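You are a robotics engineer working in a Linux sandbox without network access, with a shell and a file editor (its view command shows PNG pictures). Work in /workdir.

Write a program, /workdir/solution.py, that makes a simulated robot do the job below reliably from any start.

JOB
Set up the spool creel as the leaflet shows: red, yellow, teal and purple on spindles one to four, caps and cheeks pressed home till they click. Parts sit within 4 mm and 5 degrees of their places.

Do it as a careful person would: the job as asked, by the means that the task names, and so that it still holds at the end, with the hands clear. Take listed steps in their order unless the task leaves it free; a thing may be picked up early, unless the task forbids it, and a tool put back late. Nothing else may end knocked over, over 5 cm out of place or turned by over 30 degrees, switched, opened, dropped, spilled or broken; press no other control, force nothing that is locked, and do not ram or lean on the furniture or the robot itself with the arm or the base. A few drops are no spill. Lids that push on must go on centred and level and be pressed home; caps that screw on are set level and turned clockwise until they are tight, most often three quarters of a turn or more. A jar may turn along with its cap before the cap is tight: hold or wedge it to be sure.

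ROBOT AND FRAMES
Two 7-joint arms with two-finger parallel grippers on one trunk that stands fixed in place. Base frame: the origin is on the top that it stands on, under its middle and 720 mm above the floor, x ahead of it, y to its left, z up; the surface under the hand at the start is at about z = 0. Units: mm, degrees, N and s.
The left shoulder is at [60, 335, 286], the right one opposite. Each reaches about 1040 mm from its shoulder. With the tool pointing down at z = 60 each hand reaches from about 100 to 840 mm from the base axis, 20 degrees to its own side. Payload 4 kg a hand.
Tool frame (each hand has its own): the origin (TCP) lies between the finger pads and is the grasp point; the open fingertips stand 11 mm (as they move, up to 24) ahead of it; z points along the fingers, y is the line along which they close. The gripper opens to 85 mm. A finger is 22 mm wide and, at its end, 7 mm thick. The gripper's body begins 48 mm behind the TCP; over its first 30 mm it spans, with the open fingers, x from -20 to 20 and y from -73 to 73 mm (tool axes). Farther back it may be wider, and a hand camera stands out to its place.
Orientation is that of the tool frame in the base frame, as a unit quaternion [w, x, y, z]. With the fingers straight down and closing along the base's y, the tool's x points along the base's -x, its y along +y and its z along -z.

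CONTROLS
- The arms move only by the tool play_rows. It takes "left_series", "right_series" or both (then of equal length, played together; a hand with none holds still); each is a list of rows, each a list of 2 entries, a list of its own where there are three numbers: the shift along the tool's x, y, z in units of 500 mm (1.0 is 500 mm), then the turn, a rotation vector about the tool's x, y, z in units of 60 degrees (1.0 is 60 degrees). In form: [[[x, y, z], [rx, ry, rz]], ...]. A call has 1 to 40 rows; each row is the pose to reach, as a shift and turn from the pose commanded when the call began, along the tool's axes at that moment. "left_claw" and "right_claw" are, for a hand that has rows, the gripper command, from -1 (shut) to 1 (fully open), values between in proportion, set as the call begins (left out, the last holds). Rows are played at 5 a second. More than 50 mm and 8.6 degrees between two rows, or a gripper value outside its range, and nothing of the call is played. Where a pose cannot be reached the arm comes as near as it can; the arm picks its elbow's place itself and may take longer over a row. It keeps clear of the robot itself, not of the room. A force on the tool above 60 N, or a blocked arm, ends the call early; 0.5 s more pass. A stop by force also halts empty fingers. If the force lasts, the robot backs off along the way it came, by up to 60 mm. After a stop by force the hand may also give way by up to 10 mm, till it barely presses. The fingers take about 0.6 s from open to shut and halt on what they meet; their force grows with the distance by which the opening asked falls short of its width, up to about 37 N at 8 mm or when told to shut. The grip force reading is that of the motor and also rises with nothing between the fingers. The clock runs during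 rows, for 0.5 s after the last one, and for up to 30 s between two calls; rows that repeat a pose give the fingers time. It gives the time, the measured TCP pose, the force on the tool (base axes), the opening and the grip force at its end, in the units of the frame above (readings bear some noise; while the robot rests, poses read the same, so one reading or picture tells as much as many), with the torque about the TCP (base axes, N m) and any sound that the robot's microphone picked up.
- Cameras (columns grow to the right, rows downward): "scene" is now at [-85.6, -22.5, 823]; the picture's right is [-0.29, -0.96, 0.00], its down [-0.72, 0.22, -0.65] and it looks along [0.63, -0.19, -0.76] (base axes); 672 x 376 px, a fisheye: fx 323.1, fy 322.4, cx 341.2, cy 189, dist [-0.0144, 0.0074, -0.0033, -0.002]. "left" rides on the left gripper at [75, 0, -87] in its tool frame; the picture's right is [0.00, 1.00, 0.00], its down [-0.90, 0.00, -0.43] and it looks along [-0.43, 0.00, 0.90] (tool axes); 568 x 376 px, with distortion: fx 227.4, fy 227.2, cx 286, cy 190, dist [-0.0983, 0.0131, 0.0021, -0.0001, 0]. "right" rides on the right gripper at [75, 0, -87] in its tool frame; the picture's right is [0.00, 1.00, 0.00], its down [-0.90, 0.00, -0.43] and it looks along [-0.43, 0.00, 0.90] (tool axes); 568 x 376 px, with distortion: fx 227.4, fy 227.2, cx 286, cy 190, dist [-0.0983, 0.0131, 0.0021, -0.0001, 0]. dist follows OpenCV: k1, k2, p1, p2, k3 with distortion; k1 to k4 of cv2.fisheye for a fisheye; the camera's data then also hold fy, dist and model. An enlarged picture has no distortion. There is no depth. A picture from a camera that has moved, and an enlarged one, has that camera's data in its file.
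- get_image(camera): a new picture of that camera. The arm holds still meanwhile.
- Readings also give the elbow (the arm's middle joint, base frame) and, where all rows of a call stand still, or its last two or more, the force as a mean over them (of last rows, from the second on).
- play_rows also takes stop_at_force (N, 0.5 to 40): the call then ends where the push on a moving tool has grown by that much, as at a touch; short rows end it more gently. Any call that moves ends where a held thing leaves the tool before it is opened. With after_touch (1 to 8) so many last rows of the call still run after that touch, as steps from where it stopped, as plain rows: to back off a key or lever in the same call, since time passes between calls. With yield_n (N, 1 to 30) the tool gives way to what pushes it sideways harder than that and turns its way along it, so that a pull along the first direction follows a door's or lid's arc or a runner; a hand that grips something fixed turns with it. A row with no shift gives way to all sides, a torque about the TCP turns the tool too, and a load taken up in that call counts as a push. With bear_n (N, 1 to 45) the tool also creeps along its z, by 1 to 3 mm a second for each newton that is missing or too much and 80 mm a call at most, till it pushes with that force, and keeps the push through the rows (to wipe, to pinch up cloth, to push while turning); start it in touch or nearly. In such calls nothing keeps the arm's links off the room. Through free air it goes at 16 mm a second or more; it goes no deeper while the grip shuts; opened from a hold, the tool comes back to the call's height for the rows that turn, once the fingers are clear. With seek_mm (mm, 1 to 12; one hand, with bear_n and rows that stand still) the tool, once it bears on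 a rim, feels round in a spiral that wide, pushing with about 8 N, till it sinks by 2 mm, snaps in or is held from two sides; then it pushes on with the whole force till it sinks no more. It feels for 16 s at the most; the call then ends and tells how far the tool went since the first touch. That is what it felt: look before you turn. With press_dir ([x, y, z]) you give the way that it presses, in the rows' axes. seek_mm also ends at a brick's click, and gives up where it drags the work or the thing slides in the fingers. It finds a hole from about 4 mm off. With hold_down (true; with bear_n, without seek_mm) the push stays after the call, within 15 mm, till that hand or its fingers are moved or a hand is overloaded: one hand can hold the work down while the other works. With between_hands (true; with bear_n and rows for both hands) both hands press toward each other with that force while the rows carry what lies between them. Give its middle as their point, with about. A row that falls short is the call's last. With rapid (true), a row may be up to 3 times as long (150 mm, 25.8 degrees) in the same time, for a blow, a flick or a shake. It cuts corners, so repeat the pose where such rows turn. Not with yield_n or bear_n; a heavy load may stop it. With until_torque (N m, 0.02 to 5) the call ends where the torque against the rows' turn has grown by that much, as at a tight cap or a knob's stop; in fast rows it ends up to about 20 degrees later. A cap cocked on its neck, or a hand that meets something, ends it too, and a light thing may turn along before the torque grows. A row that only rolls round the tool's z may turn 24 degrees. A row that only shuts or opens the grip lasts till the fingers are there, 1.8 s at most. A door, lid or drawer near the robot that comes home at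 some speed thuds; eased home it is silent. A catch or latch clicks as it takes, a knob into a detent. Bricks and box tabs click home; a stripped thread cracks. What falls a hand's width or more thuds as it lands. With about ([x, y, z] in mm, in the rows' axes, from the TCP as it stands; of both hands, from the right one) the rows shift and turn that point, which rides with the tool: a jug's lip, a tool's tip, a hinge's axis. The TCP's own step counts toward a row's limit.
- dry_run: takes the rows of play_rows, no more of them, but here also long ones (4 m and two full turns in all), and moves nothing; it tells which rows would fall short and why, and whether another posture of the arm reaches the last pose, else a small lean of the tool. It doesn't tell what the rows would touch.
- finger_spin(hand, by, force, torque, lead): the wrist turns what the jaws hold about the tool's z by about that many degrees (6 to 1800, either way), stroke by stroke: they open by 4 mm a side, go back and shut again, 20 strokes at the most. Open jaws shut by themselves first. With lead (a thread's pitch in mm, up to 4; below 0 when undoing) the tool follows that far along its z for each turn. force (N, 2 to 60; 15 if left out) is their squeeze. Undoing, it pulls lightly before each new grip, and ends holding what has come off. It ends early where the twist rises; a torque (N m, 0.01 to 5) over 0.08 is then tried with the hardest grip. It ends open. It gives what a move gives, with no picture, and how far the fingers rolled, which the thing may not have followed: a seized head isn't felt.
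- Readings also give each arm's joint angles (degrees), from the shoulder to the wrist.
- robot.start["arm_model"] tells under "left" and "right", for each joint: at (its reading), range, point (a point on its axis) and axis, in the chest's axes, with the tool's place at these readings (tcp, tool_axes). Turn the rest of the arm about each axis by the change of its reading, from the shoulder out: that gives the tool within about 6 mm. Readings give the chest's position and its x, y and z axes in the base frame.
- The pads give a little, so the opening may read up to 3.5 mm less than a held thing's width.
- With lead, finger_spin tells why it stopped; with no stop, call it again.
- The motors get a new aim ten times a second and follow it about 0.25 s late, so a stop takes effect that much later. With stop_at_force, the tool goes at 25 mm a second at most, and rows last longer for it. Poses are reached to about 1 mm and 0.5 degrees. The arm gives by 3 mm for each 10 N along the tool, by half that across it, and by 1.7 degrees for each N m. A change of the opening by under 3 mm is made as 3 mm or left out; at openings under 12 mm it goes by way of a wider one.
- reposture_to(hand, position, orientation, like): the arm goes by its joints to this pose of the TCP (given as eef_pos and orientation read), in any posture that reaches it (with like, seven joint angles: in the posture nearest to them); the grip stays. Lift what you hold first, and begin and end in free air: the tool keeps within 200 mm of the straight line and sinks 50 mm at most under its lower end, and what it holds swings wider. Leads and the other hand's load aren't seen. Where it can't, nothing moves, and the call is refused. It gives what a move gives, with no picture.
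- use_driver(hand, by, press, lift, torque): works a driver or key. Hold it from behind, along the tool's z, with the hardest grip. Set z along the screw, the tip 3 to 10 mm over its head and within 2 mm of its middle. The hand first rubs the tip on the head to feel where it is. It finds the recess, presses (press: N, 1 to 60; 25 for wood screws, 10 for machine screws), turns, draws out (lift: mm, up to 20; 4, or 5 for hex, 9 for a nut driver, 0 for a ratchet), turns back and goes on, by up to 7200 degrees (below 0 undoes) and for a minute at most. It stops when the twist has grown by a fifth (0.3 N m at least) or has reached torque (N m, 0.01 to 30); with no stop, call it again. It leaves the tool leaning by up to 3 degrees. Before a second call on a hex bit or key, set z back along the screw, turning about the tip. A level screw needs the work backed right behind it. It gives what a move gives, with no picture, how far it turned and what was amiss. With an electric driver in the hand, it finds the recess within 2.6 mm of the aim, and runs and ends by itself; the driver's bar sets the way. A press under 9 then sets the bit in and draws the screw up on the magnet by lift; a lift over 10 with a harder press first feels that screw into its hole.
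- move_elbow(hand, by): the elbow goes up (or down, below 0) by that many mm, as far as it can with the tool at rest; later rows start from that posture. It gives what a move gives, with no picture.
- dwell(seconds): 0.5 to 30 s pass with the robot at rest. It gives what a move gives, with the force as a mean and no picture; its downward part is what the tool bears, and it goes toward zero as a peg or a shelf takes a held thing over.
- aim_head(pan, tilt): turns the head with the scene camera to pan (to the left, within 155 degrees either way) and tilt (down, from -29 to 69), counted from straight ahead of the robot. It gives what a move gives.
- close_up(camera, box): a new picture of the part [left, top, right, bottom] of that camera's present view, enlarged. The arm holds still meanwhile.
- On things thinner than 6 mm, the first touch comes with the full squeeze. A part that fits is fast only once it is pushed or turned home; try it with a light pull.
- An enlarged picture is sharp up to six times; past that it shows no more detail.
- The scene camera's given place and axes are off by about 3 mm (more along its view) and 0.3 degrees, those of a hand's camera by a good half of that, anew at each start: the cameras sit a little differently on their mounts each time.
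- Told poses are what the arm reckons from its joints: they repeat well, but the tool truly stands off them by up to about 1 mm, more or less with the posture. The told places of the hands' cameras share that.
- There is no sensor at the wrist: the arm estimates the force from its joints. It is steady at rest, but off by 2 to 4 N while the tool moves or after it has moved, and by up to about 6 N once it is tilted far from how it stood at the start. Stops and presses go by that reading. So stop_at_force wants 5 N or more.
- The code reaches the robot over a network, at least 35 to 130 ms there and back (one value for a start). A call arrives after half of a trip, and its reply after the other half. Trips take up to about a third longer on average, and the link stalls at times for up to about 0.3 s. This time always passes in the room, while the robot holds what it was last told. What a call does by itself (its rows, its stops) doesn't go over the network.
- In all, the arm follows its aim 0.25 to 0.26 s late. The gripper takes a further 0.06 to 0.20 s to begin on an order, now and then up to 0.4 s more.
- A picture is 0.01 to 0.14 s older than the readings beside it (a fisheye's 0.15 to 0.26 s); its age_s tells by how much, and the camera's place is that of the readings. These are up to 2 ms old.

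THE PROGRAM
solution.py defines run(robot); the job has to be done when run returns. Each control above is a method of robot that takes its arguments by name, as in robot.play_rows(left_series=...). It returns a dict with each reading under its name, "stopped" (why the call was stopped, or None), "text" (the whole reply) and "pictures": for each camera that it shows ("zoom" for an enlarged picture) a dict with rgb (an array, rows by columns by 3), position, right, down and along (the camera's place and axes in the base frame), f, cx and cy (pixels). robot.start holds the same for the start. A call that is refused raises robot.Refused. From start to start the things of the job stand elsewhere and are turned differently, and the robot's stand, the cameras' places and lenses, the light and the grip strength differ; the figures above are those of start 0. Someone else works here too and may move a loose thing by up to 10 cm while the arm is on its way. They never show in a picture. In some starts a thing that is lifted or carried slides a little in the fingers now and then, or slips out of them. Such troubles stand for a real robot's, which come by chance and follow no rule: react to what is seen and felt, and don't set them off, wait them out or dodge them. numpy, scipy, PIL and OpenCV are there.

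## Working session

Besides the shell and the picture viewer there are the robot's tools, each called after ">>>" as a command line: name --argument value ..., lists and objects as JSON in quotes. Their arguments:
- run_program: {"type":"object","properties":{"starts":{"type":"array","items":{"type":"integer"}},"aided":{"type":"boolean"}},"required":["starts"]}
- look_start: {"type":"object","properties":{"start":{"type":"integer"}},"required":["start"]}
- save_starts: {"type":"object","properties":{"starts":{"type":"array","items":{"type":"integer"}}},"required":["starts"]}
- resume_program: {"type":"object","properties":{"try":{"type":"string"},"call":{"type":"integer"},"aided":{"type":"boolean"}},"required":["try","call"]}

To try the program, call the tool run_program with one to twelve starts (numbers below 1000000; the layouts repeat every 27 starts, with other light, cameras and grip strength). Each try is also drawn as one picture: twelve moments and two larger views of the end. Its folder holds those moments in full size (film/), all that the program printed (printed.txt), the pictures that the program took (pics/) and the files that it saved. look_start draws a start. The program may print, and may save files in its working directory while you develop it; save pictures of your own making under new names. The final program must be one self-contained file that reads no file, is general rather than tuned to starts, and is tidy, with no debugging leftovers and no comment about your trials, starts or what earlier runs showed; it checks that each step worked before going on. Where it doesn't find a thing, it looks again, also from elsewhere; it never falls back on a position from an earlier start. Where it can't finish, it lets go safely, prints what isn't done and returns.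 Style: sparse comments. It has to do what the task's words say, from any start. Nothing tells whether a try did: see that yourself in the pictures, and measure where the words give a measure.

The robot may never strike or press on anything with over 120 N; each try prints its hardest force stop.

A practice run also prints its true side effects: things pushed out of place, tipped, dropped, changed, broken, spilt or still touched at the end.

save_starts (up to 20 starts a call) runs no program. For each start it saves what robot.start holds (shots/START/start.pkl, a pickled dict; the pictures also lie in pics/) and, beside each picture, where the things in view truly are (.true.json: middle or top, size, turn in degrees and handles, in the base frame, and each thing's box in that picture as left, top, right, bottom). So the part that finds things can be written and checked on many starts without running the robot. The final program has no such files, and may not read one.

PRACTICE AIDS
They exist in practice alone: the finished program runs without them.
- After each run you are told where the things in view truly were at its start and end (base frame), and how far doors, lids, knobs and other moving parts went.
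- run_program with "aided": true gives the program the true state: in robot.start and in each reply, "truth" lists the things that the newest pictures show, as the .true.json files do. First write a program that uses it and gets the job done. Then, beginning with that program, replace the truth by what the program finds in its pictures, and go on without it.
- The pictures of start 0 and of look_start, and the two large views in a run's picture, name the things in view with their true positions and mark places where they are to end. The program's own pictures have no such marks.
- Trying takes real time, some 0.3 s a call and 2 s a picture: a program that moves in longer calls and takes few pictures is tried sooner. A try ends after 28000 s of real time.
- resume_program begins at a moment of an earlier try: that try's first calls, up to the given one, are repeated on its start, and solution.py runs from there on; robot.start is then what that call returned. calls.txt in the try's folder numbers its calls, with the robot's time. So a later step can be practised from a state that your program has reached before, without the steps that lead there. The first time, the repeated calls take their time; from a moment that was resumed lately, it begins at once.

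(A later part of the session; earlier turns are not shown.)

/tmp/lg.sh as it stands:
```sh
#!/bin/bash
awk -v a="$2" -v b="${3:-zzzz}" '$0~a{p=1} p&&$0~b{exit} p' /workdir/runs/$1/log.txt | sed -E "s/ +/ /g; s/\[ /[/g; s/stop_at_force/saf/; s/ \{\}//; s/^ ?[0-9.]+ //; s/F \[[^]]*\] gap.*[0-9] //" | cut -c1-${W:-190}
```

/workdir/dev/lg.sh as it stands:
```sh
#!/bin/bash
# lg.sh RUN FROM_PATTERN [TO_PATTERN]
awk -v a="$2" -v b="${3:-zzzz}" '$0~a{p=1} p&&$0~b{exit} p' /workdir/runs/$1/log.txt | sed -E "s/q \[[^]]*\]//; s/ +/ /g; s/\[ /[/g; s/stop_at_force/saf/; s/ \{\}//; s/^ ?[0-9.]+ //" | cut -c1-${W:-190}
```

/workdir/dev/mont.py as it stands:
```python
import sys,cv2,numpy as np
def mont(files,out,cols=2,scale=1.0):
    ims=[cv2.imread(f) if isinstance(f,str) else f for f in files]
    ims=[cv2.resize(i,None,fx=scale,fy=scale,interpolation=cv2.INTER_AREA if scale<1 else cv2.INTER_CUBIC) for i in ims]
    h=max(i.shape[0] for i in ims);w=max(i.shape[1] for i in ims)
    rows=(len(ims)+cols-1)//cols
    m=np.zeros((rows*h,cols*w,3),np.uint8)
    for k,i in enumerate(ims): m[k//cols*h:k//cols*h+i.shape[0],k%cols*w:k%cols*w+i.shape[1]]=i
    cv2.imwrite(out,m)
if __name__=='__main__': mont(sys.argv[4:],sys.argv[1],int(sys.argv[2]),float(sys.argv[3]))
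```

```bash
cd /workdir && W=210 dev/lg.sh 030_start71 '#40 ' '#135 ' | grep -v 'play\|repo' | head -90
```

```text
#41 fit 52 fitted base share 0.86 moved [0.71 -1.03 -0.44 0.09 0.03 0.08] at [202.73 21.42 -0.44] -87.4 err 
#41 fit 53 calibrate base share 0.86 moved [-0.01 0.02 -0.03 0.04 0. 0. ] at [202.76 21.42 -0.47] -87.4 err 
#43 fit 54 fitted base share 0.84 moved [-0.16 1.68 0.49 0.02 0.02 0.05] at [204.41 21.66 0.49] -87.3 err 
#43 fit 55 calibrate base share 0.84 moved [0. 0.02 0.1 -0.01 0.03 -0. ] at [204.42 21.65 0.59] -87.3 err 
#45 fit 56 fitted base share 0.81 moved [1.64 -0.82 -0.36 -0.14 -0.03 0.04] at [203.67 19.98 -0.36] -87.3 err 
#45 fit 57 calibrate base share 0.81 moved [0.01 -0.02 -0.01 -0.02 -0. 0.01] at [203.64 19.98 -0.37] -87.3 err 
#47 fit 58 fitted base share 0.89 moved [0.07 -0.54 -0.02 0.08 -0.01 -0.1 ] at [203.13 19.89 -0.02] -87.4 err 
#47 fit 59 calibrate base share 0.90 moved [0. 0.01 0.01 0.03 0.01 0. ] at [203.14 19.88 -0.02] -87.4 err 
#47 calibrate 2.2s [-1.09 -0.27 -0.04 0.03 0.04 0.04]
#47 STUDY board
#52 fit 60 fitted board share 0.99 moved [0.88 2.11 -0.09 -0.01 0.01 -1.5 ] at [212.57 426.21 -0.09] 6.5 err 
#52 TAKE washer 
#52 pick 0.2s none
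#52 pick 0.2s none
#52 pick 0.2s none
#52 pick 0.2s none
#52 pick 0.2s none
#52 pick 0.2s none
#52 pick 0.2s none
#52 pick 0.2s none
#52 pick 0.2s none
#52 pick 0.2s none
#52 pick 0.2s none
#52 pick 0.2s none
#52 pick 0.2s none
#52 pick 0.2s none
#52 pick 0.2s none
#52 pick 0.2s none
#52 pick 0.2s none
#52 pick 0.2s none
#52 pick 0.2s none
#52 pick 0.2s none
#52 pick 0.2s none
#52 pick 0.2s none
#52 pick 0.2s none
#52 pick 0.2s none
#52 pick 0.2s none
#52 pick 0.2s none
#52 pick 0.2s none
#52 pick 0.2s none
#52 pick 0.2s none
#52 pick 0.2s none
#52 pick 0.2s none
#52 pick 0.2s none
#52 pick 0.2s none
#52 pick 0.2s none
#52 pick 0.2s none
#52 pick 0.2s none
#52 pick 0.2s none
#52 pick 0.2s none
#52 pick 0.2s none
#52 pick 0.2s none
#52 pick 0.2s none
#52 pick 0.2s none
#52 pick 0.2s none
#52 pick 0.2s none
#52 pick 0.2s none
#52 pick 0.2s none
#52 pick 0.2s none
#52 pick 0.2s none
#52 pick 0.2s none
#52 pick 0.2s none
#52 pick 0.2s none
#52 pick 0.2s none
#52 pick 0.2s none
#52 pick 0.2s none
#52 pick 0.2s none
#52 pick 0.2s none
#52 pick 0.2s none
#52 pick 0.2s none
#52 pick 0.2s none
#52 pick 0.2s none
#52 pick 0.2s none
#52 pick 0.2s none
#52 pick 0.2s none
#52 pick 0.2s none
#52 pick 0.2s none
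#52 pick 0.2s none
#52 pick 0.2s none
#52 pick 0.2s none
#52 pick 0.2s none
#52 pick 0.1s none
#52 pick 0.2s none
#52 pick 0.2s none
#52 pick 0.2s none
#52 !! take Lost the washer lies where the fingers can't take it
#52 RECOVER 
#52 HUNT washer
#54 FIND_FALLEN left washer 
#54 fit 61 ranked washer share 0.90 moved [0.35 -0.08 -0.02 0. 0. 0. ] at [239.99 428.3 15.98] 0.0 err 
```

View /workdir/runs/030_start71/film.png

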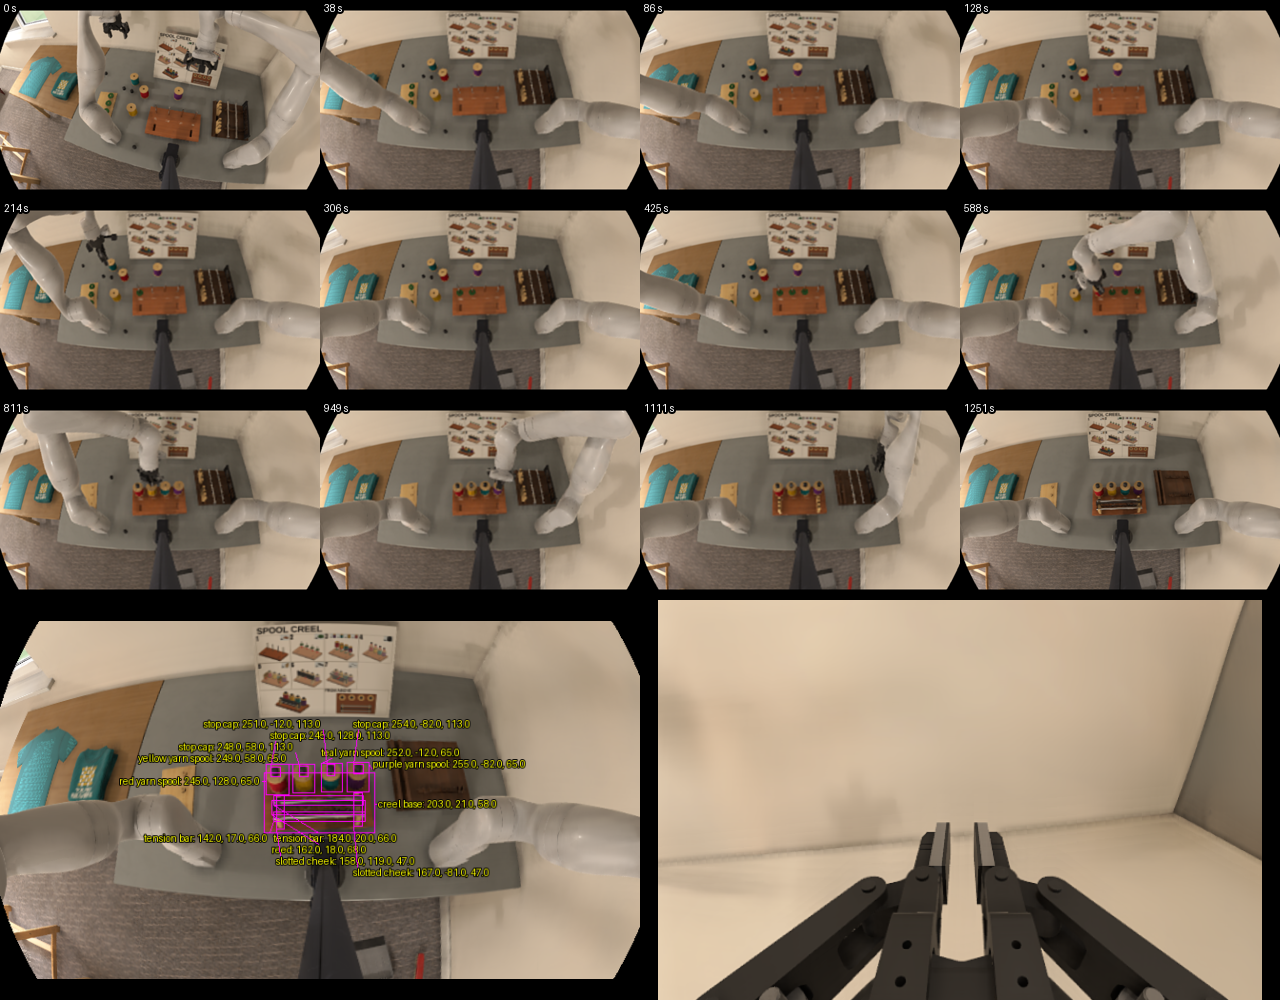

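```bash
cd /workdir && W=230 dev/lg.sh 030_start71 '#0 ' '#210 ' | grep -v 'play\|repo\|pick .* none\|calibrate\|fitted base' | head -90; ls runs/030_start71/state; sed -n 80,140p dev/log.py; cat dev/lib.py
```

```text
#0 STEP washer 
#9 fit 1 <genexpr> teal spool share 0.85 moved [-0.04 1.03 -0.05 0. -0. 0. ] at [429.94 313.01 -0.05] 0.0 err 
#9 fit 2 <genexpr> yellow spool share 0.90 moved [0.61 -0.2 -0.04 0. -0. 0. ] at [222.6 261.8 -0.04] 0.0 err 
#9 fit 3 <genexpr> red spool share 0.82 moved [0.51 1.05 -0.05 0. -0. 0. ] at [352.5 227.03 -0.05] 0.0 err 
#9 fit 4 <genexpr> purple spool share 0.87 moved [1.9 -0.4 -0.04 -0. -0. 0. ] at [385.89 27.57 -0.04] 0.0 err 
#9 fit 5 <genexpr> washer share 0.92 moved [-0.52 -0.11 0.01 -0. -0. -0. ] at [244.48 434.64 0.01] -0.0 err 
#9 fit 6 <genexpr> washer share 0.96 moved [1.02 -0.27 0.01 -0. 0. -0. ] at [299.08 440.6 0.01] -0.0 err 
#9 fit 7 <genexpr> cap share 0.95 moved [2.39 4.78 0.01 -0. 0. 0. ] at [460.36 548.77 0.01] 0.0 err 
#9 fit 8 <genexpr> cap share 0.95 moved [-2.59 4.8 -0. -0. 0. 0. ] at [460.37 548.79 -0. ] 0.0 err 
#9 fit 9 <genexpr> cap share 0.96 moved [0.34 0.34 -0. -0. 0. 0. ] at [460.34 548.78 -0. ] 60.0 err 
#9 fit 10 <genexpr> cap share 0.95 moved [-2.03 -4.45 0. 0. 0. 0. ] at [460.34 548.79 0. ] 120.0 err 
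#9 fit 11 <genexpr> cap share 0.96 moved [-7.37 -4.76 0.02 0. -0. 0. ] at [460.34 548.75 0.02] -180.0 err 
#9 fit 12 <genexpr> cap share 0.96 moved [-10.28 -0.34 0.02 -0. -0. 0. ] at [460.31 548.73 0.02] -120.0 err 
#9 fit 13 <genexpr> cap share 0.96 moved [-7.92 4.43 0.01 -0. -0. 0. ] at [460.34 548.74 0.01] -60.0 err 
#9 fit 14 <genexpr> cap share 0.94 moved [2.83 4.5 0. -0. 0. 0. ] at [366.8 370.49 0. ] 0.0 err 
#9 fit 15 <genexpr> cap share 0.94 moved [-2.16 4.51 -0. -0. 0. 0. ] at [366.81 370.5 -0. ] 0.0 err 
#9 fit 16 <genexpr> cap share 0.94 moved [0.25 -0.16 -0. -0. 0. 0. ] at [366.74 370.46 -0. ] 60.0 err 
#9 fit 17 <genexpr> cap share 0.95 moved [-2.5 -4.7 0. 0. 0. 0. ] at [366.8 370.5 0. ] 120.0 err 
#9 fit 18 <genexpr> cap share 0.94 moved [-7.81 -4.51 0.01 0. -0. 0. ] at [366.79 370.5 0.01] -180.0 err 
#9 fit 19 <genexpr> cap share 0.94 moved [-10.23 0.15 0.01 0. -0. 0. ] at [366.73 370.45 0.01] -120.0 err 
#9 fit 20 <genexpr> cap share 0.93 moved [-7.49 4.63 0.01 -0. -0. 0. ] at [366.74 370.46 0.01] -60.0 err 
#9 fit 21 <genexpr> cap share 0.83 moved [-3.48 2.2 -0. 0. 0. -0. ] at [26.51 194.2 -0. ] -0.0 err 
#9 fit 22 <genexpr> cap share 0.82 moved [-8.47 2.2 -0. 0. 0. -0. ] at [26.52 194.21 -0. ] -0.0 err 
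#9 fit 23 <genexpr> cap share 0.84 moved [-4.81 4.08 -0. 0. -0. -0. ] at [26.55 194.21 -0. ] 60.0 err 
#9 fit 24 <genexpr> cap share 0.84 moved [-1.37 1.88 -0. 0. -0. -0. ] at [26.55 194.21 -0. ] 120.0 err 
#9 fit 25 <genexpr> cap share 0.83 moved [-1.55 -2.19 0. -0. -0. -0. ] at [26.54 194.19 0. ] 180.0 err 
#9 fit 26 <genexpr> cap share 0.82 moved [-5.16 -4.09 0. -0. 0. -0. ] at [26.52 194.19 0. ] -120.0 err 
#9 fit 27 <genexpr> cap share 0.52 moved [-3.08 1.35 -0.01 -0. 0. 0. ] at [32.12 191.02 -0.01] -60.0 err 
#9 fit 28 <genexpr> cap share 0.93 moved [5.39 2.18 0. -0. 0. 0. ] at [357.37 314.17 0. ] 0.0 err 
#9 fit 29 <genexpr> cap share 0.93 moved [0.32 2.1 -0. -0. 0. 0. ] at [357.3 314.09 -0. ] 0.0 err 
#9 fit 30 <genexpr> cap share 0.93 moved [-0.41 -3.59 -0. 0. 0. 0. ] at [357.38 314.17 -0. ] 60.0 err 
#9 fit 31 <genexpr> cap share 0.93 moved [-5.81 -5.71 0. 0. 0. 0. ] at [357.33 314.14 0. ] 120.0 err 
#9 fit 32 <genexpr> cap share 0.91 moved [-10.23 -2.03 0.01 0. -0. 0. ] at [357.21 314.02 0.01] -180.0 err 
#9 fit 33 <genexpr> cap share 0.92 moved [-9.38 3.54 0.01 -0. -0. 0. ] at [357.23 314.01 0.01] -120.0 err 
#9 fit 34 <genexpr> cap share 0.94 moved [-4.16 5.67 0. -0. -0. 0. ] at [357.31 314.1 0. ] -60.0 err 
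#9 take_stock 4.8s tea0.82@429,313,0 yel0.86@222,261,0 red0.79@352,227,0 pur0.80@385,27,0 was0.89@244,434,0 was0.92@299,440,0 cap0.77@460,548,0 cap0.75@366,370,0 cap0.65@26,194,0 cap0.61@357,314,0
#13 fit 35 <genexpr> purple spool share 0.86 moved [1.58 -0.2 -0.07 0. -0. 0. ] at [392.79 34.74 -0.07] 0.0 err 
#13 take_stock 0.2s pur0.78@392,34,0 tea0.82@429,313,0 yel0.86@222,261,0 red0.79@352,227,0 was0.89@244,434,0 was0.92@299,440,0 cap0.77@460,548,0 cap0.75@366,370,0 cap0.65@26,194,0 cap0.61@357,314,0
#19 fit 36 <genexpr> purple spool share 0.93 moved [1.1 0.91 -0.11 0. -0. 0. ] at [389.47 30.38 -0.11] 0.0 err 
#19 take_stock 0.2s pur0.87@389,30,0 tea0.82@429,313,0 yel0.86@222,261,0 red0.79@352,227,0 was0.89@244,434,0 was0.92@299,440,0 cap0.77@460,548,0 cap0.75@366,370,0 cap0.65@26,194,0 cap0.61@357,314,0
#22 take_stock 0.1s pur0.87@389,30,0 tea0.82@429,313,0 yel0.86@222,261,0 red0.79@352,227,0 was0.89@244,434,0 was0.92@299,440,0 cap0.77@460,548,0 cap0.75@366,370,0 cap0.65@26,194,0 cap0.61@357,314,0
#25 fit 37 <genexpr> cap share 0.88 moved [-4.28 4.89 -0.01 0. -0. 0. ] at [29.14 196.56 -0.01] 0.0 err 
#25 fit 38 <genexpr> cap share 0.87 moved [-9.28 4.9 -0.01 0. -0. 0. ] at [29.15 196.57 -0.01] 0.0 err 
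#25 fit 39 <genexpr> cap share 0.88 moved [-2.89 6.18 -0.02 -0. -0. 0. ] at [29.12 196.58 -0.02] 60.0 err 
#25 fit 40 <genexpr> cap share 0.89 moved [1.38 1.26 -0.02 -0. 0. 0. ] at [29.14 196.56 -0.02] 120.0 err 
#25 fit 41 <genexpr> cap share 0.89 moved [-0.71 -4.9 -0.01 -0. 0. 0. ] at [29.13 196.56 -0.01] -180.0 err 
#25 fit 42 <genexpr> cap share 0.88 moved [-7.1 -6.14 -0.01 0. 0. 0. ] at [29.15 196.56 -0.01] -120.0 err 
#25 fit 43 <genexpr> cap share 0.88 moved [-11.41 -1.33 -0.01 0. -0. 0. ] at [29.07 196.55 -0.01] -60.0 err 
#25 take_stock 0.5s cap0.68@29,196,0 pur0.87@389,30,0 tea0.82@429,313,0 yel0.86@222,261,0 red0.79@352,227,0 was0.89@244,434,0 was0.92@299,440,0 cap0.77@460,548,0 cap0.75@366,370,0 cap0.61@357,314,0
#25 CALIBRATE left
#36 CALIBRATE right
#47 STUDY board
#52 fit 60 fitted board share 0.99 moved [0.88 2.11 -0.09 -0.01 0.01 -1.5 ] at [212.57 426.21 -0.09] 6.5 err 
#52 TAKE washer 
#52 !! take Lost the washer lies where the fingers can't take it
#52 RECOVER 
#52 HUNT washer
#54 FIND_FALLEN left washer 
#54 fit 61 ranked washer share 0.90 moved [0.35 -0.08 -0.02 0. 0. 0. ] at [239.99 428.3 15.98] 0.0 err 
#54 fit 62 ranked washer share 0.90 moved [-0.13 0.49 -1.34 6.28 6.23 -0. ] at [239.51 428.87 14.66] 0.3 err 
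#54 fit 63 ranked washer share 0.91 moved [-0.39 -0.25 0.02 0. 0. -0. ] at [293.28 434.13 16.02] -0.0 err 
#54 fit 64 ranked washer share 0.92 moved [-0.4 0.24 -0.71 5.8 0.43 0.02] at [293.26 434.63 15.29] 0.0 err 
#54 fit 65 ranked washer share 0.94 moved [-0.32 -0.15 0.08 0. 0. -0. ] at [133.29 416.23 16.08] -0.0 err 
#54 fit 66 ranked washer share 0.93 moved [-1.96 0.62 -2.69 6.37 8.64 -0.04] at [131.65 416.99 13.31] 0.4 err 
#54 fit 67 ranked washer share 0.93 moved [1.18 -0.16 0.03 0. 0. -0. ] at [186.81 422.21 16.03] -0.0 err 
#54 fit 68 ranked washer share 0.92 moved [0.19 0.49 -1.89 6.93 8.86 -0.01] at [185.81 422.87 14.11] 0.5 err 
#56 fit 69 ranked washer share 0.93 moved [-1.03 0.24 0.02 0. -0. 0. ] at [132.26 416.47 16.1 ] 0.0 err 
#56 fit 70 ranked washer share 0.92 moved [-0.92 0.1 -0.25 0. -0. 0. ] at [185.88 422.31 15.78] -0.0 err 
#56 fit 71 ranked washer share 0.93 moved [0.2 -0.18 2.87 -5.96 -8.78 -0. ] at [132.27 416.5 16.09] -0.1 err 
#56 fit 72 ranked washer share 0.92 moved [-0.16 -0.38 1.62 -6.29 -8.64 0. ] at [185.9 422.29 15.68] -0.0 err 
#56 fit 73 ranked washer share 0.93 moved [-0. -0. -0. 0. -0. 0.] at [132.26 416.47 16.1 ] 0.0 err 
#56 fit 74 ranked washer share 0.92 moved [0. -0.02 -0.03 0. 0. 0. ] at [185.88 422.29 15.76] -0.0 err 
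#56 fit 75 ranked washer share 0.93 moved [0.01 0. 0.01 -0.07 -0.11 -0. ] at [132.28 416.5 16.09] -0.1 err 
#56 fit 76 ranked washer share 0.92 moved [-0. 0.05 0.08 -0.13 -0.23 -0. ] at [185.9 422.34 15.76] -0.0 err 
#56 fit 77 find_fallen washer share 0.96 moved [-0.05 -0.03 -0. 0. -0. 0. ] at [132.21 416.44 16.1 ] 0.0 err 
#56 TAKE washer 
#56 pick 0.3s (np.float64(21.0), 'left', [-90.0, 18.0, -30.0, 133.0, 0.0, 62.0, 163.0], 'spin', 75, 'tilt', 32, 'w', 38)
#56 FETCH washer left 
#60 fit 78 fetch* washer share 1.00 moved [0.66 -0.46 -0.31 -0. 0. 0. ] at [132.92 416.01 15.79] 0.0 err 
#62 fit 79 fetch* washer share 1.00 moved [-0.05 0.07 -0.18 -0. 0. 0. ] at [132.87 416.08 15.61] 0.0 err 
#66 AIM left 
#68 fit 80 check_load* washer share 1.00 moved [0.13 -0.02 0.05 -0.05 -0.87 -0. ] at [272.12 160.75 141.46] 17.9 err 
#70 fit 82 aim base share 0.95 moved [0.27 -0.15 -0.08 -0. 0. -0. ] at [203.15 21.65 0.28] -87.5 err 
#70 INSERT left 
#73 insert 0.0s height 5.9
#75 EXAMINE left washer
#76 fit 83 examine* washer share 1.00 moved [0.45 -0.63 -0.83 0.04 0.1 0. ] at [245.11 128.38 24.67] -87.5 err 
#76 examine 0.1s off 1.1 washer
#76 attempt 1.0s ok
#76 STEP washer 
0.pkl
107.pkl
152.pkl
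228.pkl
248.pkl
268.pkl
293.pkl
313.pkl
345.pkl
380.pkl
422.pkl
457.pkl
493.pkl
524.pkl
548.pkl
571.pkl
76.pkl
             **{k: [_spec(t) for t in getattr(b, k)] for k in ('room', 'loose', 'racked', 'fallen', 'placed')})
    os.makedirs('state', exist_ok=True); pickle.dump(d, open('state/%d.pkl' % _T['n'], 'wb'))
def _unspec(s):
    sol, pose, name = s
    return Thing(globals()[sol] if isinstance(sol, str) else Solid(*[Piece(*zip(m - h, m + h), axis=a, cut=c, drawn=d) for m, h, a, c, d in sol]), pose, name)
def _load(job):
    d, b = _STATE, job.bench
    b.fixtures = {k: _unspec(t) for k, t in d['fixtures'].items()}; b.spots, b.unseen = d['spots'], d['unseen']
    for k in ('room', 'loose', 'racked', 'fallen', 'placed'): setattr(b, k, [_unspec(t) for t in d.get(k, ())])
    b.studied = d['studied'] if isinstance(d.get('studied'), set) else {'board'}
    b.scores = {**dict(zip(b.loose, d['scores'])), **{k: 9 for k in b.fixtures}}
    for h, (c, ok) in zip(job.hands, d['hands']): h.correction, h.calibrated = c, ok
    _T['n'] = d['n']
_step = Job.step
def _step2(self, *a):
    _dump(self); return _step(self, *a)
Job.step = _step2
_STATE = None
_run = run
def run(robot):
    spy = Spy(robot)
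    if _STATE:
        spy.start = {**robot.start, **_STATE['start'], 'pictures': {k: {**p, 'rgb': np.zeros(p['rgb'], 'u1')} for k, p in _STATE['pictures'].items()}}
        _init = Job.__init__
        def _init2(job, r): _init(job, r); _load(job)
        Job.__init__ = _init2
    try: _run(spy)
    except Exception:
        log(traceback.format_exc()); print(traceback.format_exc()[-300:])
    print('sim %.0f s, %d calls, cpu %.0f' % (_T['t'], _T['n'], time.process_time()))
import glob,pickle,os,sys,json,time
import numpy as np
np.set_printoptions(precision=2,suppress=True,linewidth=170)
for _f in sorted(glob.glob('/workdir/src/?_*.py')): exec(compile(open(_f).read(),_f,'exec'))
from mont import mont
def P(n,d): return pickle.load(open(f'/workdir/runs/{d}/{n}.pkl','rb'))
def draw(view,things,others=(),gamma=0.7,scale=1):
    im=(255*(view.rgb[...,::-1]/255.)**gamma).astype('u1').copy()
    im=cv2.resize(im,None,fx=scale,fy=scale,interpolation=cv2.INTER_CUBIC)
    for t in things:
        Pp,tn,out=t.solid.outline(apply(inv(t.pose),view.eye))
        seen=view.sees(apply(t.pose,Pp+.35*out),[*things,*others])
        for u in view.project(apply(t.pose,Pp[seen])):
            u=(u+.5)*scale-.5
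            cv2.circle(im,(int(round(u[0]*16)),int(round(u[1]*16))),14,(255,255,0),-1,cv2.LINE_AA,4)
    return im
def show(T): return np.r_[T[:3,3],rotvec(T)]
def V(n,d):
    v=View.__new__(View); v.__dict__.update(P(n,d))
    if d=='008_start0': v.centre=v.centre-.5
    if hasattr(v,'tool'): v.screens=[Thing(fingers(round(v.gap)),v.tool)]
    return v
def bundle(make,dims,free,groups,T0,prior=(1.5,1.5,1.5,.2,.2,.2),others=(),iters=6,first=(2,2,2,.3,.3,.7)):
    """fit dims and one pose per group of views"""
    dims=dict(dims); T0s=T0 if isinstance(T0,list) else [T0]*len(groups)
    poses=[fit(g,Thing(make(**dims),T),first,others)[0].pose for g,T in zip(groups,T0s)]
    n=len(free); prior=np.array(prior)
    for it in range(iters):
        S=make(**dims); A=np.eye(n+6*len(groups))*1e-1; b=np.zeros(len(A)); res=[]
        for gi,g in enumerate(groups):
            sl=slice(n+6*gi,n+6*gi+6); A[sl,sl]+=np.diag(prior**-2.); b[sl]-=show(inv(T0s[gi])@poses[gi])/prior**2
            for v in g:
                t=Trace(v,Thing(S,poses[gi]),others,np.array([1,1,1,0,0,0.]))
                if len(t.pixels)<4: continue
                off,w=t.nearest_edges(np.zeros(6),[1,.8,.6,.4,.3,.3,.3,.3][it]); w=w/(0.5**2+(0.15*t.scale)**2)
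                Pp=t.P; own=np.argmin([np.abs(p.distance(Pp))+np.abs(np.sort(np.abs(np.abs(Pp-p.middle)-p.half),1)[:,1] if p.axis is None else 0)+(0 if p.drawn else 9) for p in S.pieces],0)
                J=np.zeros((len(Pp),len(A))); J[:,sl]=t.slope
                for k,name in enumerate(free):
                    S2=make(**{**dims,name:dims[name]+.1})
                    m=np.array([p.middle for p in S.pieces])[own];h=np.array([p.half for p in S.pieces])[own]
                    m2=np.array([p.middle for p in S2.pieces])[own];h2=np.array([p.half for p in S2.pieces])[own]
                    J[:,k]=((v.project(apply(poses[gi],m2+(Pp-m)/h*h2))-t.pixels)*t.normals).sum(1)*10
                A+=J.T@(J*w[:,None]); b+=J.T@(off*w); res.append(np.sqrt(np.sum(w*(off/t.scale)**2)/w.sum()))
        x=np.linalg.solve(A,b)
        for k,name in enumerate(free): dims[name]+=x[k]
        poses=[T@shift(*x[n+6*i:n+6*i+3])@turn(*x[n+6*i+3:n+6*i+6]) for i,T in enumerate(poses)]
    sd=np.sqrt(np.diag(np.linalg.inv(A)))
    print({k:'%.2f+-%.2f'%(dims[k],sd[i]) for i,k in enumerate(free)},'rms',np.array(res))
    for T in poses: print('  ',show(T))
    return make(**dims),poses
def truth(s):
    out=[]
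    for f in sorted(glob.glob(f'/workdir/shots/{s}/pics/*.true.json')):
        for t in json.load(open(f))['things']:
            if not any(o['name']==t['name'] and o['centre']==t['centre'] for o in out): out.append(t)
    return out
SURV=(0,1,3,7,11,12,13,14,16,17,18,19)
def unspec(s):
    sol,pose,name=s
    if isinstance(sol,str): sol=globals()[sol]
    else: sol=Solid(*[Piece(*zip(m-h,m+h),axis=a,cut=c,drawn=d) for m,h,a,c,d in sol])
    return Thing(sol,pose,name)
def F(run,k):
    d=pickle.load(open(f'/workdir/runs/{run}/fits/{k:03d}.pkl','rb')); vs=[]
    for x in d['views']:
        v=View.__new__(View); v.__dict__.update(x); v.rgb=cv2.imdecode(x['rgb'],1); v.screens=[unspec(s) for s in x['screens']]; vs.append(v)
    return vs,unspec(d['thing']),d['spread'],[unspec(s) for s in d['others']]
def load_job(run,n):
    d=pickle.load(open(f'/workdir/runs/{run}/state/{n}.pkl','rb'))
    class R: pass
    r=R(); r.start={**d['start'],'pictures':{}}
    for s in ('left','right'):
        arm=Arm(r.start,s); T=arm.forward(PARKED[None])[0][0]
        r.start.update({s+'_eef_pos':T[:3,3],s+'_orientation':np.roll(Rotation.from_matrix(T[:3,:3]).as_quat(),1),s+'_joint angles':PARKED,s+'_finger_gap':30})
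    job=Job(r); b=job.bench
    b.fixtures={k:unspec(t) for k,t in d['fixtures'].items()}; b.spots,b.unseen=d['spots'],d['unseen']
    for k in ('room','loose','racked','fallen','placed'): setattr(b,k,[unspec(t) for t in d.get(k,())])
    return job
```

```bash
cd /workdir && W=200 dev/lg.sh 030_start71 '#76 STEP' '#228 ' | grep -v 'pick .* none\|calibrate\|fitted base\|genexpr\|ranked' | head -150
```

```text
#76 STEP washer 
#76 TAKE washer 
#76 !! take Lost the washer lies where the fingers can't take it
#76 RECOVER 
#76 HUNT washer
#77 repo l swing 0 [343.3 287.3 214.5] F [-2.6 -1.1 -0.1] gap 45.1 0.1 
#78 repo l swing 0 [320.2 449.8 300.8] F [0.6 0.3 0. ] gap 45.1 0.0 
#79 FIND_FALLEN left washer 
#80 repo l swing 0 [306.2 446.5 210.8] F [-1. -0.5 -0.9] gap 45.1 0.1 
#81 repo l swing 0 [266.6 435.6 138.2] F [0.2 0.6 0.5] gap 45.1 0.1 
#82 fit 96 find_fallen washer share 0.96 moved [-0.01 -0.03 0.01 -0. -0. -0. ] at [240.22 428.93 14.74] -0.0 err 
#82 TAKE washer 
#82 pick 0.2s (np.float64(22.6), 'right', [70.0, 58.0, 15.0, 56.0, -57.0, 57.0, 85.0], 'spin', -60, 'tilt', 40, 'w', 38)
#82 FETCH washer right 
#83 repo l swing 0 [529.1 446.8 530.6] F [-3.4 0. -0.4] gap 45.1 0.0 
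#84 repo l swing 0 [319.9 329.2 1006. ] F [-1.8 -1.4 -1.8] gap 45.1 0.1 
#85 repo r swing 0 [526.1 -151.3 858.5] F [-0.5 -3.4 -5.2] gap 85.2 0.1 
#86 repo r swing 0 [575.1 96.9 649.5] F [-0.2 -2.5 -1.3] gap 85.2 0.1 
#87 repo r swing 0 [246.5 420.5 153.4] F [-0.8 -2.2 0.8] gap 85.2 0.0 
#88 play r fetch 1 {'right_claw': 0.2} [246.4 420.4 153.2] F [-0.8 -2.3 0.8] gap 51.1 0.0 
#89 fit 97 fetch* washer share 1.00 moved [0.22 -0.55 0.23 -0. -0. -0. ] at [240.45 428.41 14.96] -0.0 err 
#90 play r approach 8 {'saf': 10} [246.9 416.8 54.9] F [-1.3 -1.4 2. ] gap 51.1 0.0 
#91 fit 98 fetch* washer share 1.00 moved [0.07 -0.03 -0.01 -0. -0. -0. ] at [240.52 428.38 14.95] -0.0 err 
#92 play r approach 5 {'saf': 10} [246.8 417.7 32.2] F [0.6 0.5 2. ] gap 51.1 0.0 
#93 play r fetch 2 {'right_claw': -1.0} [246.9 418. 33.1] F [0.7 -1.3 3.2] gap 35.2 28.8 
#94 play r fetch 2 {'saf': 20} [247.2 417.5 46.9] F [0.1 -0.4 0.3] gap 35.2 28.5 
#95 play r fetch 7 [246.4 417. 154.5] F [-1.3 0.3 3. ] gap 35.2 29.5 
#95 AIM right 
#96 repo r travel 0 [297.4 82.2 159. ] F [0. 0. 2.7] gap 35.2 28.8 
#97 fit 99 check_load* washer share 1.00 moved [0.27 0.22 -0.42 -0.04 0.64 -0. ] at [285.53 81.85 140.41] 2.6 err 
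#99 fit 101 aim base share 0.97 moved [0.13 0.09 0. -0. 0. -0. ] at [204.03 20.42 0.06] -87.4 err 
#99 INSERT right 
#100 play r approach 5 {'saf': 10} [261.7 58.4 139.7] F [0.4 1.3 2.2] gap 35.2 28.9 
#101 play r settle 3 [260.9 57.2 138.7] F [-0.2 0.6 2.3] gap 35.2 28.4 
#102 play r settle 3 [260.9 58.6 138.4] F [-0.4 0.8 2.2] gap 35.2 28.7 
#103 play r settle 3 [261.7 57.4 138.3] F [-0.2 0. 2.6] gap 35.2 29.4 
#104 play r insert 34 {'saf': 8} [260.7 57.9 50. ] F [0.1 -0.4 4.2] gap 35.2 28.8 
#104 insert 0.0s height 5.7
#105 play r let_go 3 {'right_claw': 0.06} [260.7 57.9 49.9] F [0. -0.3 3.6] gap 45.1 0.0 
#106 play r rise 7 [260.7 57.7 162.5] F [1.2 -0.3 -0.2] gap 45.1 0.1 
#106 EXAMINE right washer
#107 fit 102 examine* washer share 1.00 moved [-0.03 -0.39 -0.51 0.61 -0.06 0. ] at [248.91 57.64 24.99] -87.4 err 
#107 examine 0.1s off 0.7 washer
#107 attempt 1.0s ok
#107 STEP washer 
#108 repo r swing 0 [548.4 -51.3 532.4] F [-0.7 -0.8 -0.9] gap 45.1 0.0 
#109 repo r swing 0 [319.4 -329. 1005.3] F [1.5 -0.8 -4.9] gap 45.1 0.1 
#110 repo l swing 0 [445.8 477.3 581.9] F [-1.7 0.3 0.1] gap 45.1 0.1 
#111 repo l swing 0 [213.2 478.4 284.6] F [-2. 0.5 -0.2] gap 45.1 0.1 
#112 take_stock 0.4s yel0.81@224,264,0 was0.40@182,420,15 cap0.68@29,196,0 pur0.87@389,30,0 tea0.82@429,313,0 red0.79@352,227,0 cap0.77@460,548,0 cap0.75@366,370,0 cap0.61@357,314,0
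#112 TAKE washer 
#112 pick 0.3s (np.float64(19.6), 'right', [66.0, 60.0, -0.0, 50.0, -43.0, 62.0, 88.0], 'spin', -45, 'tilt', 40, 'w', 38)
#112 FETCH washer right 
#113 repo l swing 0 [445.1 482.1 581.3] F [-0.3 -0.5 -0.2] gap 45.1 0.1 
#114 repo l swing 0 [319.8 328.4 1006.2] F [-3. -2.3 -3.6] gap 45.1 0.1 
#115 repo r swing 0 [521.7 -139.5 857.1] F [-1.8 -0.4 -3.4] gap 45.1 0.1 
#116 repo r swing 0 [559.2 110.6 645.2] F [-0.6 -0.5 -1.2] gap 45.1 0.2 
#117 repo r swing 0 [190.7 412. 155.4] F [-0.4 -1.3 1.4] gap 45.1 0.1 
#118 play r fetch 1 {'right_claw': 0.2} [190.9 412.1 155.5] F [0.1 -1.1 2. ] gap 51.1 0.1 
#119 take_stock 0.1s was0.61@182,418,15 yel0.81@224,264,0 cap0.68@29,196,0 pur0.87@389,30,0 tea0.82@429,313,0 red0.79@352,227,0 cap0.77@460,548,0 cap0.75@366,370,0 cap0.61@357,314,0
#120 fit 108 fetch* washer share 0.62 moved [-0.27 0.1 0.44 -0. 0. -0. ] at [182.52 418.45 16.32] 0.0 err 
#120 fit 109 fetch* washer share 0.62 moved [-0.25 0.09 0.02 -0. -0. -0. ] at [182.54 418.45 15.9 ] 0.0 err 
#120 fit 110 fetch* washer share 0.62 moved [-0.22 0.09 1.49 -0. 0. -0. ] at [182.57 418.44 17.37] 0.0 err 
#120 !! fetch Lost the washer doesn't show clearly
#120 RECOVER 
#121 play r rise 2 [190.9 411.8 161.2] F [0. -0.5 0.8] gap 51.1 0.1 
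#121 HUNT washer
#122 repo r swing 0 [560.4 109. 647.3] F [0.7 -0.3 -2.4] gap 51.1 0.0 
#123 repo r swing 0 [522.5 -141.1 858.9] F [0.3 -1.4 -2.1] gap 51.1 0.0 
#124 repo r swing 0 [319.8 -328. 1006.2] F [1.1 -1.6 -5.4] gap 51.1 0.2 
#125 repo l swing 0 [372.5 573.8 583.5] F [-1.4 -0.2 -1. ] gap 45.1 0.1 
#126 repo l swing 0 [131.3 505.5 284.9] F [-1.8 -0.5 1.9] gap 45.1 0.1 
#127 FIND_FALLEN left washer 
#128 repo l travel 0 [297.1 433.8 140.4] F [-0.7 1.3 0.6] gap 45.1 0.2 
#129 fit 115 find_fallen washer share 1.00 moved [-0.08 0.13 -0.06 0.11 -0.11 -0. ] at [288.99 438.43 19.72] 7.7 err 
#129 TAKE washer 
#129 pick 0.2s (np.float64(22.7), 'left', [-36.0, 6.0, 0.0, 129.0, -11.0, 49.0, -137.0], 'spin', 0, 'tilt', 40, 'w', 38)
#129 FETCH washer left 
#130 repo l swing 0 [288.1 434.9 155.6] F [-1.5 -0.1 -0.7] gap 45.1 0.0 
#131 repo l swing 0 [287.6 440.2 174.3] F [-2.4 -2.8 -1.3] gap 45.1 0.0 
#132 play l fetch 1 {'left_claw': 0.2} [287.7 440.2 174.2] F [-2.4 -2.7 -1.4] gap 51.1 0.0 
#133 fit 116 fetch* washer share 1.00 moved [-0.5 -0.6 0.28 0. 0.42 0. ] at [288.46 437.7 19.81] 7.6 err 
#134 play l approach 8 {'saf': 10} [285.9 440.3 75.9] F [-0.9 -1.7 0.7] gap 51.1 0.0 
#135 fit 117 fetch* washer share 1.00 moved [0.46 -0.13 0.88 -0.19 -0.41 -0. ] at [288.22 437.7 20.78] 7.7 err 
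#136 play l approach 5 {'saf': 10} [285.6 441.2 42. ] F [-0.9 0.1 -0.3] gap 51.1 0.2 
#137 play l fetch 2 {'left_claw': -1.0} [285.4 441.3 42. ] F [-1.2 0.2 -0.2] gap 37.6 28.7 
#138 play l fetch 2 {'saf': 20} [286.6 440.5 56.8] F [-2.2 -0.3 -0.1] gap 37.6 29.0 
#139 play l fetch 7 [285.8 440.8 174.7] F [-1. -0.3 -0.4] gap 37.6 28.8 
#139 AIM left 
#140 repo l swing 0 [347.3 358.8 170.4] F [0. -2.4 -0.7] gap 37.6 28.5 
#141 repo l swing 0 [375.3 246.8 164.5] F [-1.2 -0.7 -0.8] gap 37.6 28.7 
#142 repo l swing 0 [358.5 125.9 160.5] F [-1.2 -0.5 0.9] gap 37.6 29.3 
#143 repo l swing 0 [299.3 14.1 160.3] F [-0.4 -1.5 -0.2] gap 37.6 28.6 
#144 fit 118 check_load* washer share 0.98 moved [0.3 0.44 -0.56 0.08 0.59 0. ] at [287.42 13.85 141.77] 2.7 err 
#146 fit 120 aim base share 0.97 moved [0.04 -0.07 0.01 -0. 0. -0. ] at [203.74 21.77 -0.05] -87.5 err 
#146 INSERT left 
#147 play l approach 6 {'saf': 10} [263.7 -11. 140.9] F [-0.5 -0.7 -0.1] gap 37.6 29.2 
#148 play l settle 3 [263.7 -11.3 138. ] F [-0.2 -0.5 0.2] gap 37.6 28.8 
#149 play l insert 33 {'saf': 8} [264.4 -10.5 50. ] F [-0.8 -0.6 1.4] gap 37.6 28.8 
#149 insert 0.0s height 5.9
#150 play l let_go 3 {'left_claw': 0.06} [264.4 -10.5 49.9] F [-0.8 -0.6 1.1] gap 45.1 0.0 
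#151 play l rise 7 [264.9 -10.6 162. ] F [0.4 -0.9 -0.7] gap 45.1 0.0 
#151 EXAMINE left washer
#152 fit 121 examine* washer share 1.00 moved [-0.36 -0.1 -0.77 0.59 0.01 0. ] at [252.14 -10.78 24.73] -87.5 err 
#152 examine 0.1s off 0.9 washer
#152 attempt 1.1s ok
#152 STEP washer 
#153 repo l swing 0 [555.1 75.6 510.7] F [-2.4 -0.2 -1.1] gap 45.1 0.1 
#154 repo l swing 0 [320.4 328. 1005.4] F [-1.3 -1.4 -1.4] gap 45.1 0.0 
#155 repo r swing 0 [413.8 -445.9 615.6] F [-1.6 1.2 -2.5] gap 51.1 0.1 
#156 repo r swing 0 [207.8 -440.5 301. ] F [-0.6 0.4 1.4] gap 51.1 0.0 
#157 take_stock 0.1s yel0.81@224,264,0 cap0.68@29,196,0 pur0.87@389,30,0 tea0.82@429,313,0 red0.79@352,227,0 cap0.77@460,548,0 cap0.75@366,370,0 cap0.61@357,314,0
#157 FIND_FALLEN right washer 
#158 repo r swing 0 [413. -447.6 614.9] F [-0.7 -0.4 -2.1] gap 51.1 0.1 
#159 repo r swing 0 [319.4 -328.1 1006.4] F [0.6 -1.1 -5.2] gap 51.1 0.0 
#160 repo l swing 0 [572.4 178. 616.7] F [-2. -0.3 -0.6] gap 45.1 0.2 
#161 repo l swing 0 [480.1 69.9 249.1] F [-1.7 -0.6 -0.1] gap 45.1 0.0 
#162 take_stock 0.2s tea0.53@433,318,0 yel0.81@224,264,0 cap0.68@29,196,0 pur0.87@389,30,0 red0.79@352,227,0 cap0.77@460,548,0 cap0.75@366,370,0 cap0.61@357,314,0
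#162 FIND_FALLEN left washer 
#163 repo l travel 0 [454.2 -165.6 249.5] F [-2.6 0.5 -1.5] gap 45.1 0.0 
#164 take_stock 0.1s tea0.53@433,318,0 yel0.81@224,264,0 cap0.68@29,196,0 pur0.87@389,30,0 red0.79@352,227,0 cap0.77@460,548,0 cap0.75@366,370,0 cap0.61@357,314,0
#164 FIND_FALLEN left washer 
#165 repo l travel 0 [353.6 232.8 301.2] F [-2.3 0.1 -0.2] gap 45.1 0.1 
#166 take_stock 1.6s tea0.78@433,317,0 yel0.81@225,265,0 red0.74@355,231,0 was0.53@180,421,15 cap0.74@369,374,0 cap0.69@360,317,0 cap0.68@29,196,0 pur0.87@389,30,0 cap0.77@460,548,0
#166 TAKE washer 
#166 pick 0.3s (np.float64(15.2), 'right', [77.0, 55.0, 15.0, 57.0, -45.0, 55.0, 72.0], 'spin', -60, 'tilt', 32, 'w', 38)
#166 FETCH washer right 
#167 repo l swing 0 [494.7 263.7 624.7] F [-1.2 -0.5 -0.8] gap 45.1 0.1 
#168 repo l swing 0 [319.3 328.7 1007.1] F [-2.4 -1.8 -0.5] gap 45.1 0.1 
#169 repo r swing 0 [521.3 -152.6 862.7] F [0.5 -1. -3.6] gap 51.1 0.1 
#170 repo r swing 0 [558.4 104.9 654. ] F [-0.7 -1.2 -0.2] gap 51.1 0.0 
#171 repo r swing 0 [185.9 414.3 154.8] F [1.1 -0.8 2.2] gap 51.1 0.0 
#172 play r fetch 1 {'right_claw': 0.2} [185.6 414.2 154.7] F [1. -0.8 2.1] gap 51.1 0.0 
#173 take_stock 0.1s was0.66@182,417,15 tea0.78@433,317,0 yel0.81@225,265,0 red0.74@355,231,0 cap0.74@369,374,0 cap0.69@360,317,0 cap0.68@29,196,0 pur0.87@389,30,0 cap0.77@460,548,0
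#174 fit 142 fetch* washer share 0.66 moved [-0.02 0.81 0.41 -0. 0. -0. ] at [182.72 418.26 16.24] 0.0 err 
#174 fit 143 fetch* washer share 0.66 moved [-0.11 0.72 0.01 -0. 0. -0. ] at [182.63 418.17 15.84] 0.0 err 
#174 fit 144 fetch* washer share 0.68 moved [-0.03 0.92 2.08 -0. 0. -0. ] at [182.71 418.38 17.9 ] 0.0 err 
#175 play r approach 8 {'saf': 10} [188. 409.5 56.5] F [-0.3 -1.8 0.9] gap 51.1 0.0 
#176 fit 146 fetch* washer share 0.61 moved [-0. -0.24 -0.16 -0. 0. 0. ] at [182.72 418.01 16.08] 0.0 err 
#176 fit 147 fetch* washer share 0.60 moved [0. -0.16 0. -0. 0. -0. ] at [182.73 418.1 16.24] 0.0 err 
#176 fit 148 fetch* washer share 0.60 moved [-0.17 -0.69 -4.84 -0. -0. 0. ] at [182.56 417.57 11.4 ] 0.0 err 
#176 !! fetch Lost the washer doesn't show clearly
#176 RECOVER 
#177 play r rise 7 [188.1 409.3 161.1] F [-1.7 -0.8 1.2] gap 51.1 0.0 
#177 HUNT washer
#178 repo r swing 0 [557.9 101.1 654.8] F [0.5 -1.5 -1.7] gap 51.1 0.0 
#179 repo r swing 0 [519.9 -153.5 861.7] F [-1.2 -0.5 -2.9] gap 51.1 0.0 
#180 repo r swing 0 [320.5 -327.9 1006.2] F [0.6 -0.8 -4.3] gap 51.1 0.0 
#181 repo l swing 0 [382.1 416.4 614. ] F [-0.7 -1.3 -0.1] gap 45.1 0.1 
#182 repo l swing 0 [167. 403.7 302.7] F [-0.1 0.2 0.8] gap 45.1 0.1 
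```

```bash
cd /workdir && W=230 dev/lg.sh 030_start69 '#322 STEP' '#445 ' | grep -v 'pick .* none\|calibrate\|fitted base\|genexpr\|ranked\|swing\|travel' | head -70; echo ======; W=230 dev/lg.sh 030_start70 '#323 STEP' '#420 ' | grep -v 'pick .* none\|calibrate\|fitted base\|genexpr\|ranked\|swing\|travel' | head -70
```

```text
#322 STEP cap 
#324 take_stock 0.1s 
#324 FIND_FALLEN right cap 
#326 take_stock 0.1s 
#326 FIND_FALLEN right cap 
#328 take_stock 0.1s 
#328 FIND_FALLEN right cap 
#330 take_stock 0.6s cap0.47@359,-186,0
#330 TAKE cap 
#330 !! take Lost the cap lies where the fingers can't take it
#330 RECOVER 
#330 HUNT cap
#335 FIND_FALLEN left cap 
#339 FIND_FALLEN left cap 
#344 FIND_FALLEN left cap 
#346 FIND_FALLEN left cap 
#354 FIND_FALLEN right cap 
#362 FIND_FALLEN right cap 
#371 FIND_FALLEN left cap 
#381 FIND_FALLEN right cap 
#386 FIND_FALLEN right cap 
#394 FIND_FALLEN right cap 
#403 take_stock 0.1s 
#403 FIND_FALLEN right cap 
#411 take_stock 0.0s 
#411 FIND_FALLEN right cap 
#416 take_stock 0.1s 
#416 FIND_FALLEN left cap 
#421 take_stock 0.1s 
#421 FIND_FALLEN right cap 
#426 take_stock 0.4s cap0.72@105,400,0
#426 TAKE cap 
#426 pick 0.5s (np.float64(24.3), 'left', [-48.0, 25.0, 0.0, 129.0, 2.0, 71.0, 1.0], 'spin', -15, 'tilt', 45, 'w', 21)
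#426 FETCH cap left 
#428 play l fetch 1 {'left_claw': -0.2} [117. 409.7 164.3] F [-0.8 2.6 1.4] gap 34.3 0.0 
#429 take_stock 0.4s cap0.57@105,399,0
#430 fit 421 fetch* cap share 0.82 moved [-0.12 -0.15 -0.22 -0. -0. 0. ] at [104.91 399.82 -0.25] 0.0 err 
#430 fit 422 fetch* cap share 0.83 moved [0. -0.02 -0.01 -0. -0. 0. ] at [105.03 399.94 -0.04] 0.0 err 
#430 !! fetch Hiccup there is no room for the fingers at the cap
#430 RECOVER 
#430 TAKE cap 
#430 pick 0.5s (np.float64(25.7), 'left', [-92.0, 32.0, -45.0, 129.0, 11.0, 73.0, 156.0], 'spin', 60, 'tilt', 45, 'w', 21)
#430 FETCH cap left 
#434 play l fetch 1 {'left_claw': -0.2} [110.7 404.5 169.5] F [-1.1 2.8 2. ] gap 34.3 0.0 
#435 take_stock 0.6s cap0.67@104,399,0
#436 fit 430 fetch* cap share 0.95 moved [-0.09 -0.2 -0.13 -0. 0. 0. ] at [104.91 399.15 -0.16] 0.0 err 
#437 play l approach 9 {'saf': 10} [112. 412.2 56. ] F [-0.8 1.2 1.3] gap 34.3 0.1 
#438 fit 431 fetch* cap share 0.89 moved [-0.09 0.03 -0.29 -0. 0. 0. ] at [104.82 399.18 -0.44] 0.0 err 
#439 play l approach 5 {'saf': 10} [112.9 412.3 26. ] F [-0.3 2.4 2.2] gap 34.3 0.0 
#440 play l fetch 2 {'left_claw': -1.0} [112.9 412.4 26.1] F [-0.3 2.4 2.3] gap 20.9 24.1 
#441 play l fetch 2 {'saf': 20} [111.7 412.1 40.9] F [-0.9 0.6 -1.5] gap 20.9 23.7 
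#442 play l fetch 8 [112.6 412.3 164.5] F [-0.3 2. -0.3] gap 20.9 24.1 
#442 AIM left 
======
#323 STEP cap 
#325 take_stock 0.1s 
#325 FIND_FALLEN left cap 
#333 take_stock 0.1s 
#333 FIND_FALLEN right cap 
#341 take_stock 1.3s cap0.50@697,-224,0 cap0.37@733,10,0
#341 TAKE cap 
#341 !! take Lost the cap lies where the fingers can't take it
#341 RECOVER 
#341 HUNT cap
#344 FIND_FALLEN right cap 
#349 FIND_FALLEN left cap 
#351 FIND_FALLEN left cap 
#356 FIND_FALLEN right cap 
#368 FIND_FALLEN left cap 
#373 FIND_FALLEN right cap 
#376 FIND_FALLEN right cap 
#380 TAKE cap 
#380 !! take Lost the cap lies where the fingers can't take it
#380 RECOVER 
#381 play r rise 3 [498.6 -447.4 159.4] F [0.8 0.3 -2.7] gap 50.4 0.1 
#381 HUNT cap
#385 FIND_FALLEN right cap 
#390 FIND_FALLEN left cap 
#392 FIND_FALLEN left cap 
#397 FIND_FALLEN right cap 
#402 FIND_FALLEN left cap 
#407 take_stock 0.1s 
#407 FIND_FALLEN right cap 
#411 fit 358 find_fallen cap share 0.70 moved [-0.04 -0.07 -0.16 0.04 -0.04 -0. ] at [241.12 -484.76 21.98] 11.1 err 
#411 TAKE cap 
#411 !! take Lost the cap lies where the fingers can't take it
#411 RECOVER 
#412 play r rise 3 [256.6 -500.6 162. ] F [2.3 1.6 -1.5] gap 50.4 0.0 
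#412 HUNT cap
#414 FIND_FALLEN right cap 
#416 fit 386 find_fallen cap share 0.11 moved [0.05 -0.09 0. 0. 0. -0. ] at [247.83 -512.32 5.43] -0.0 err 
```

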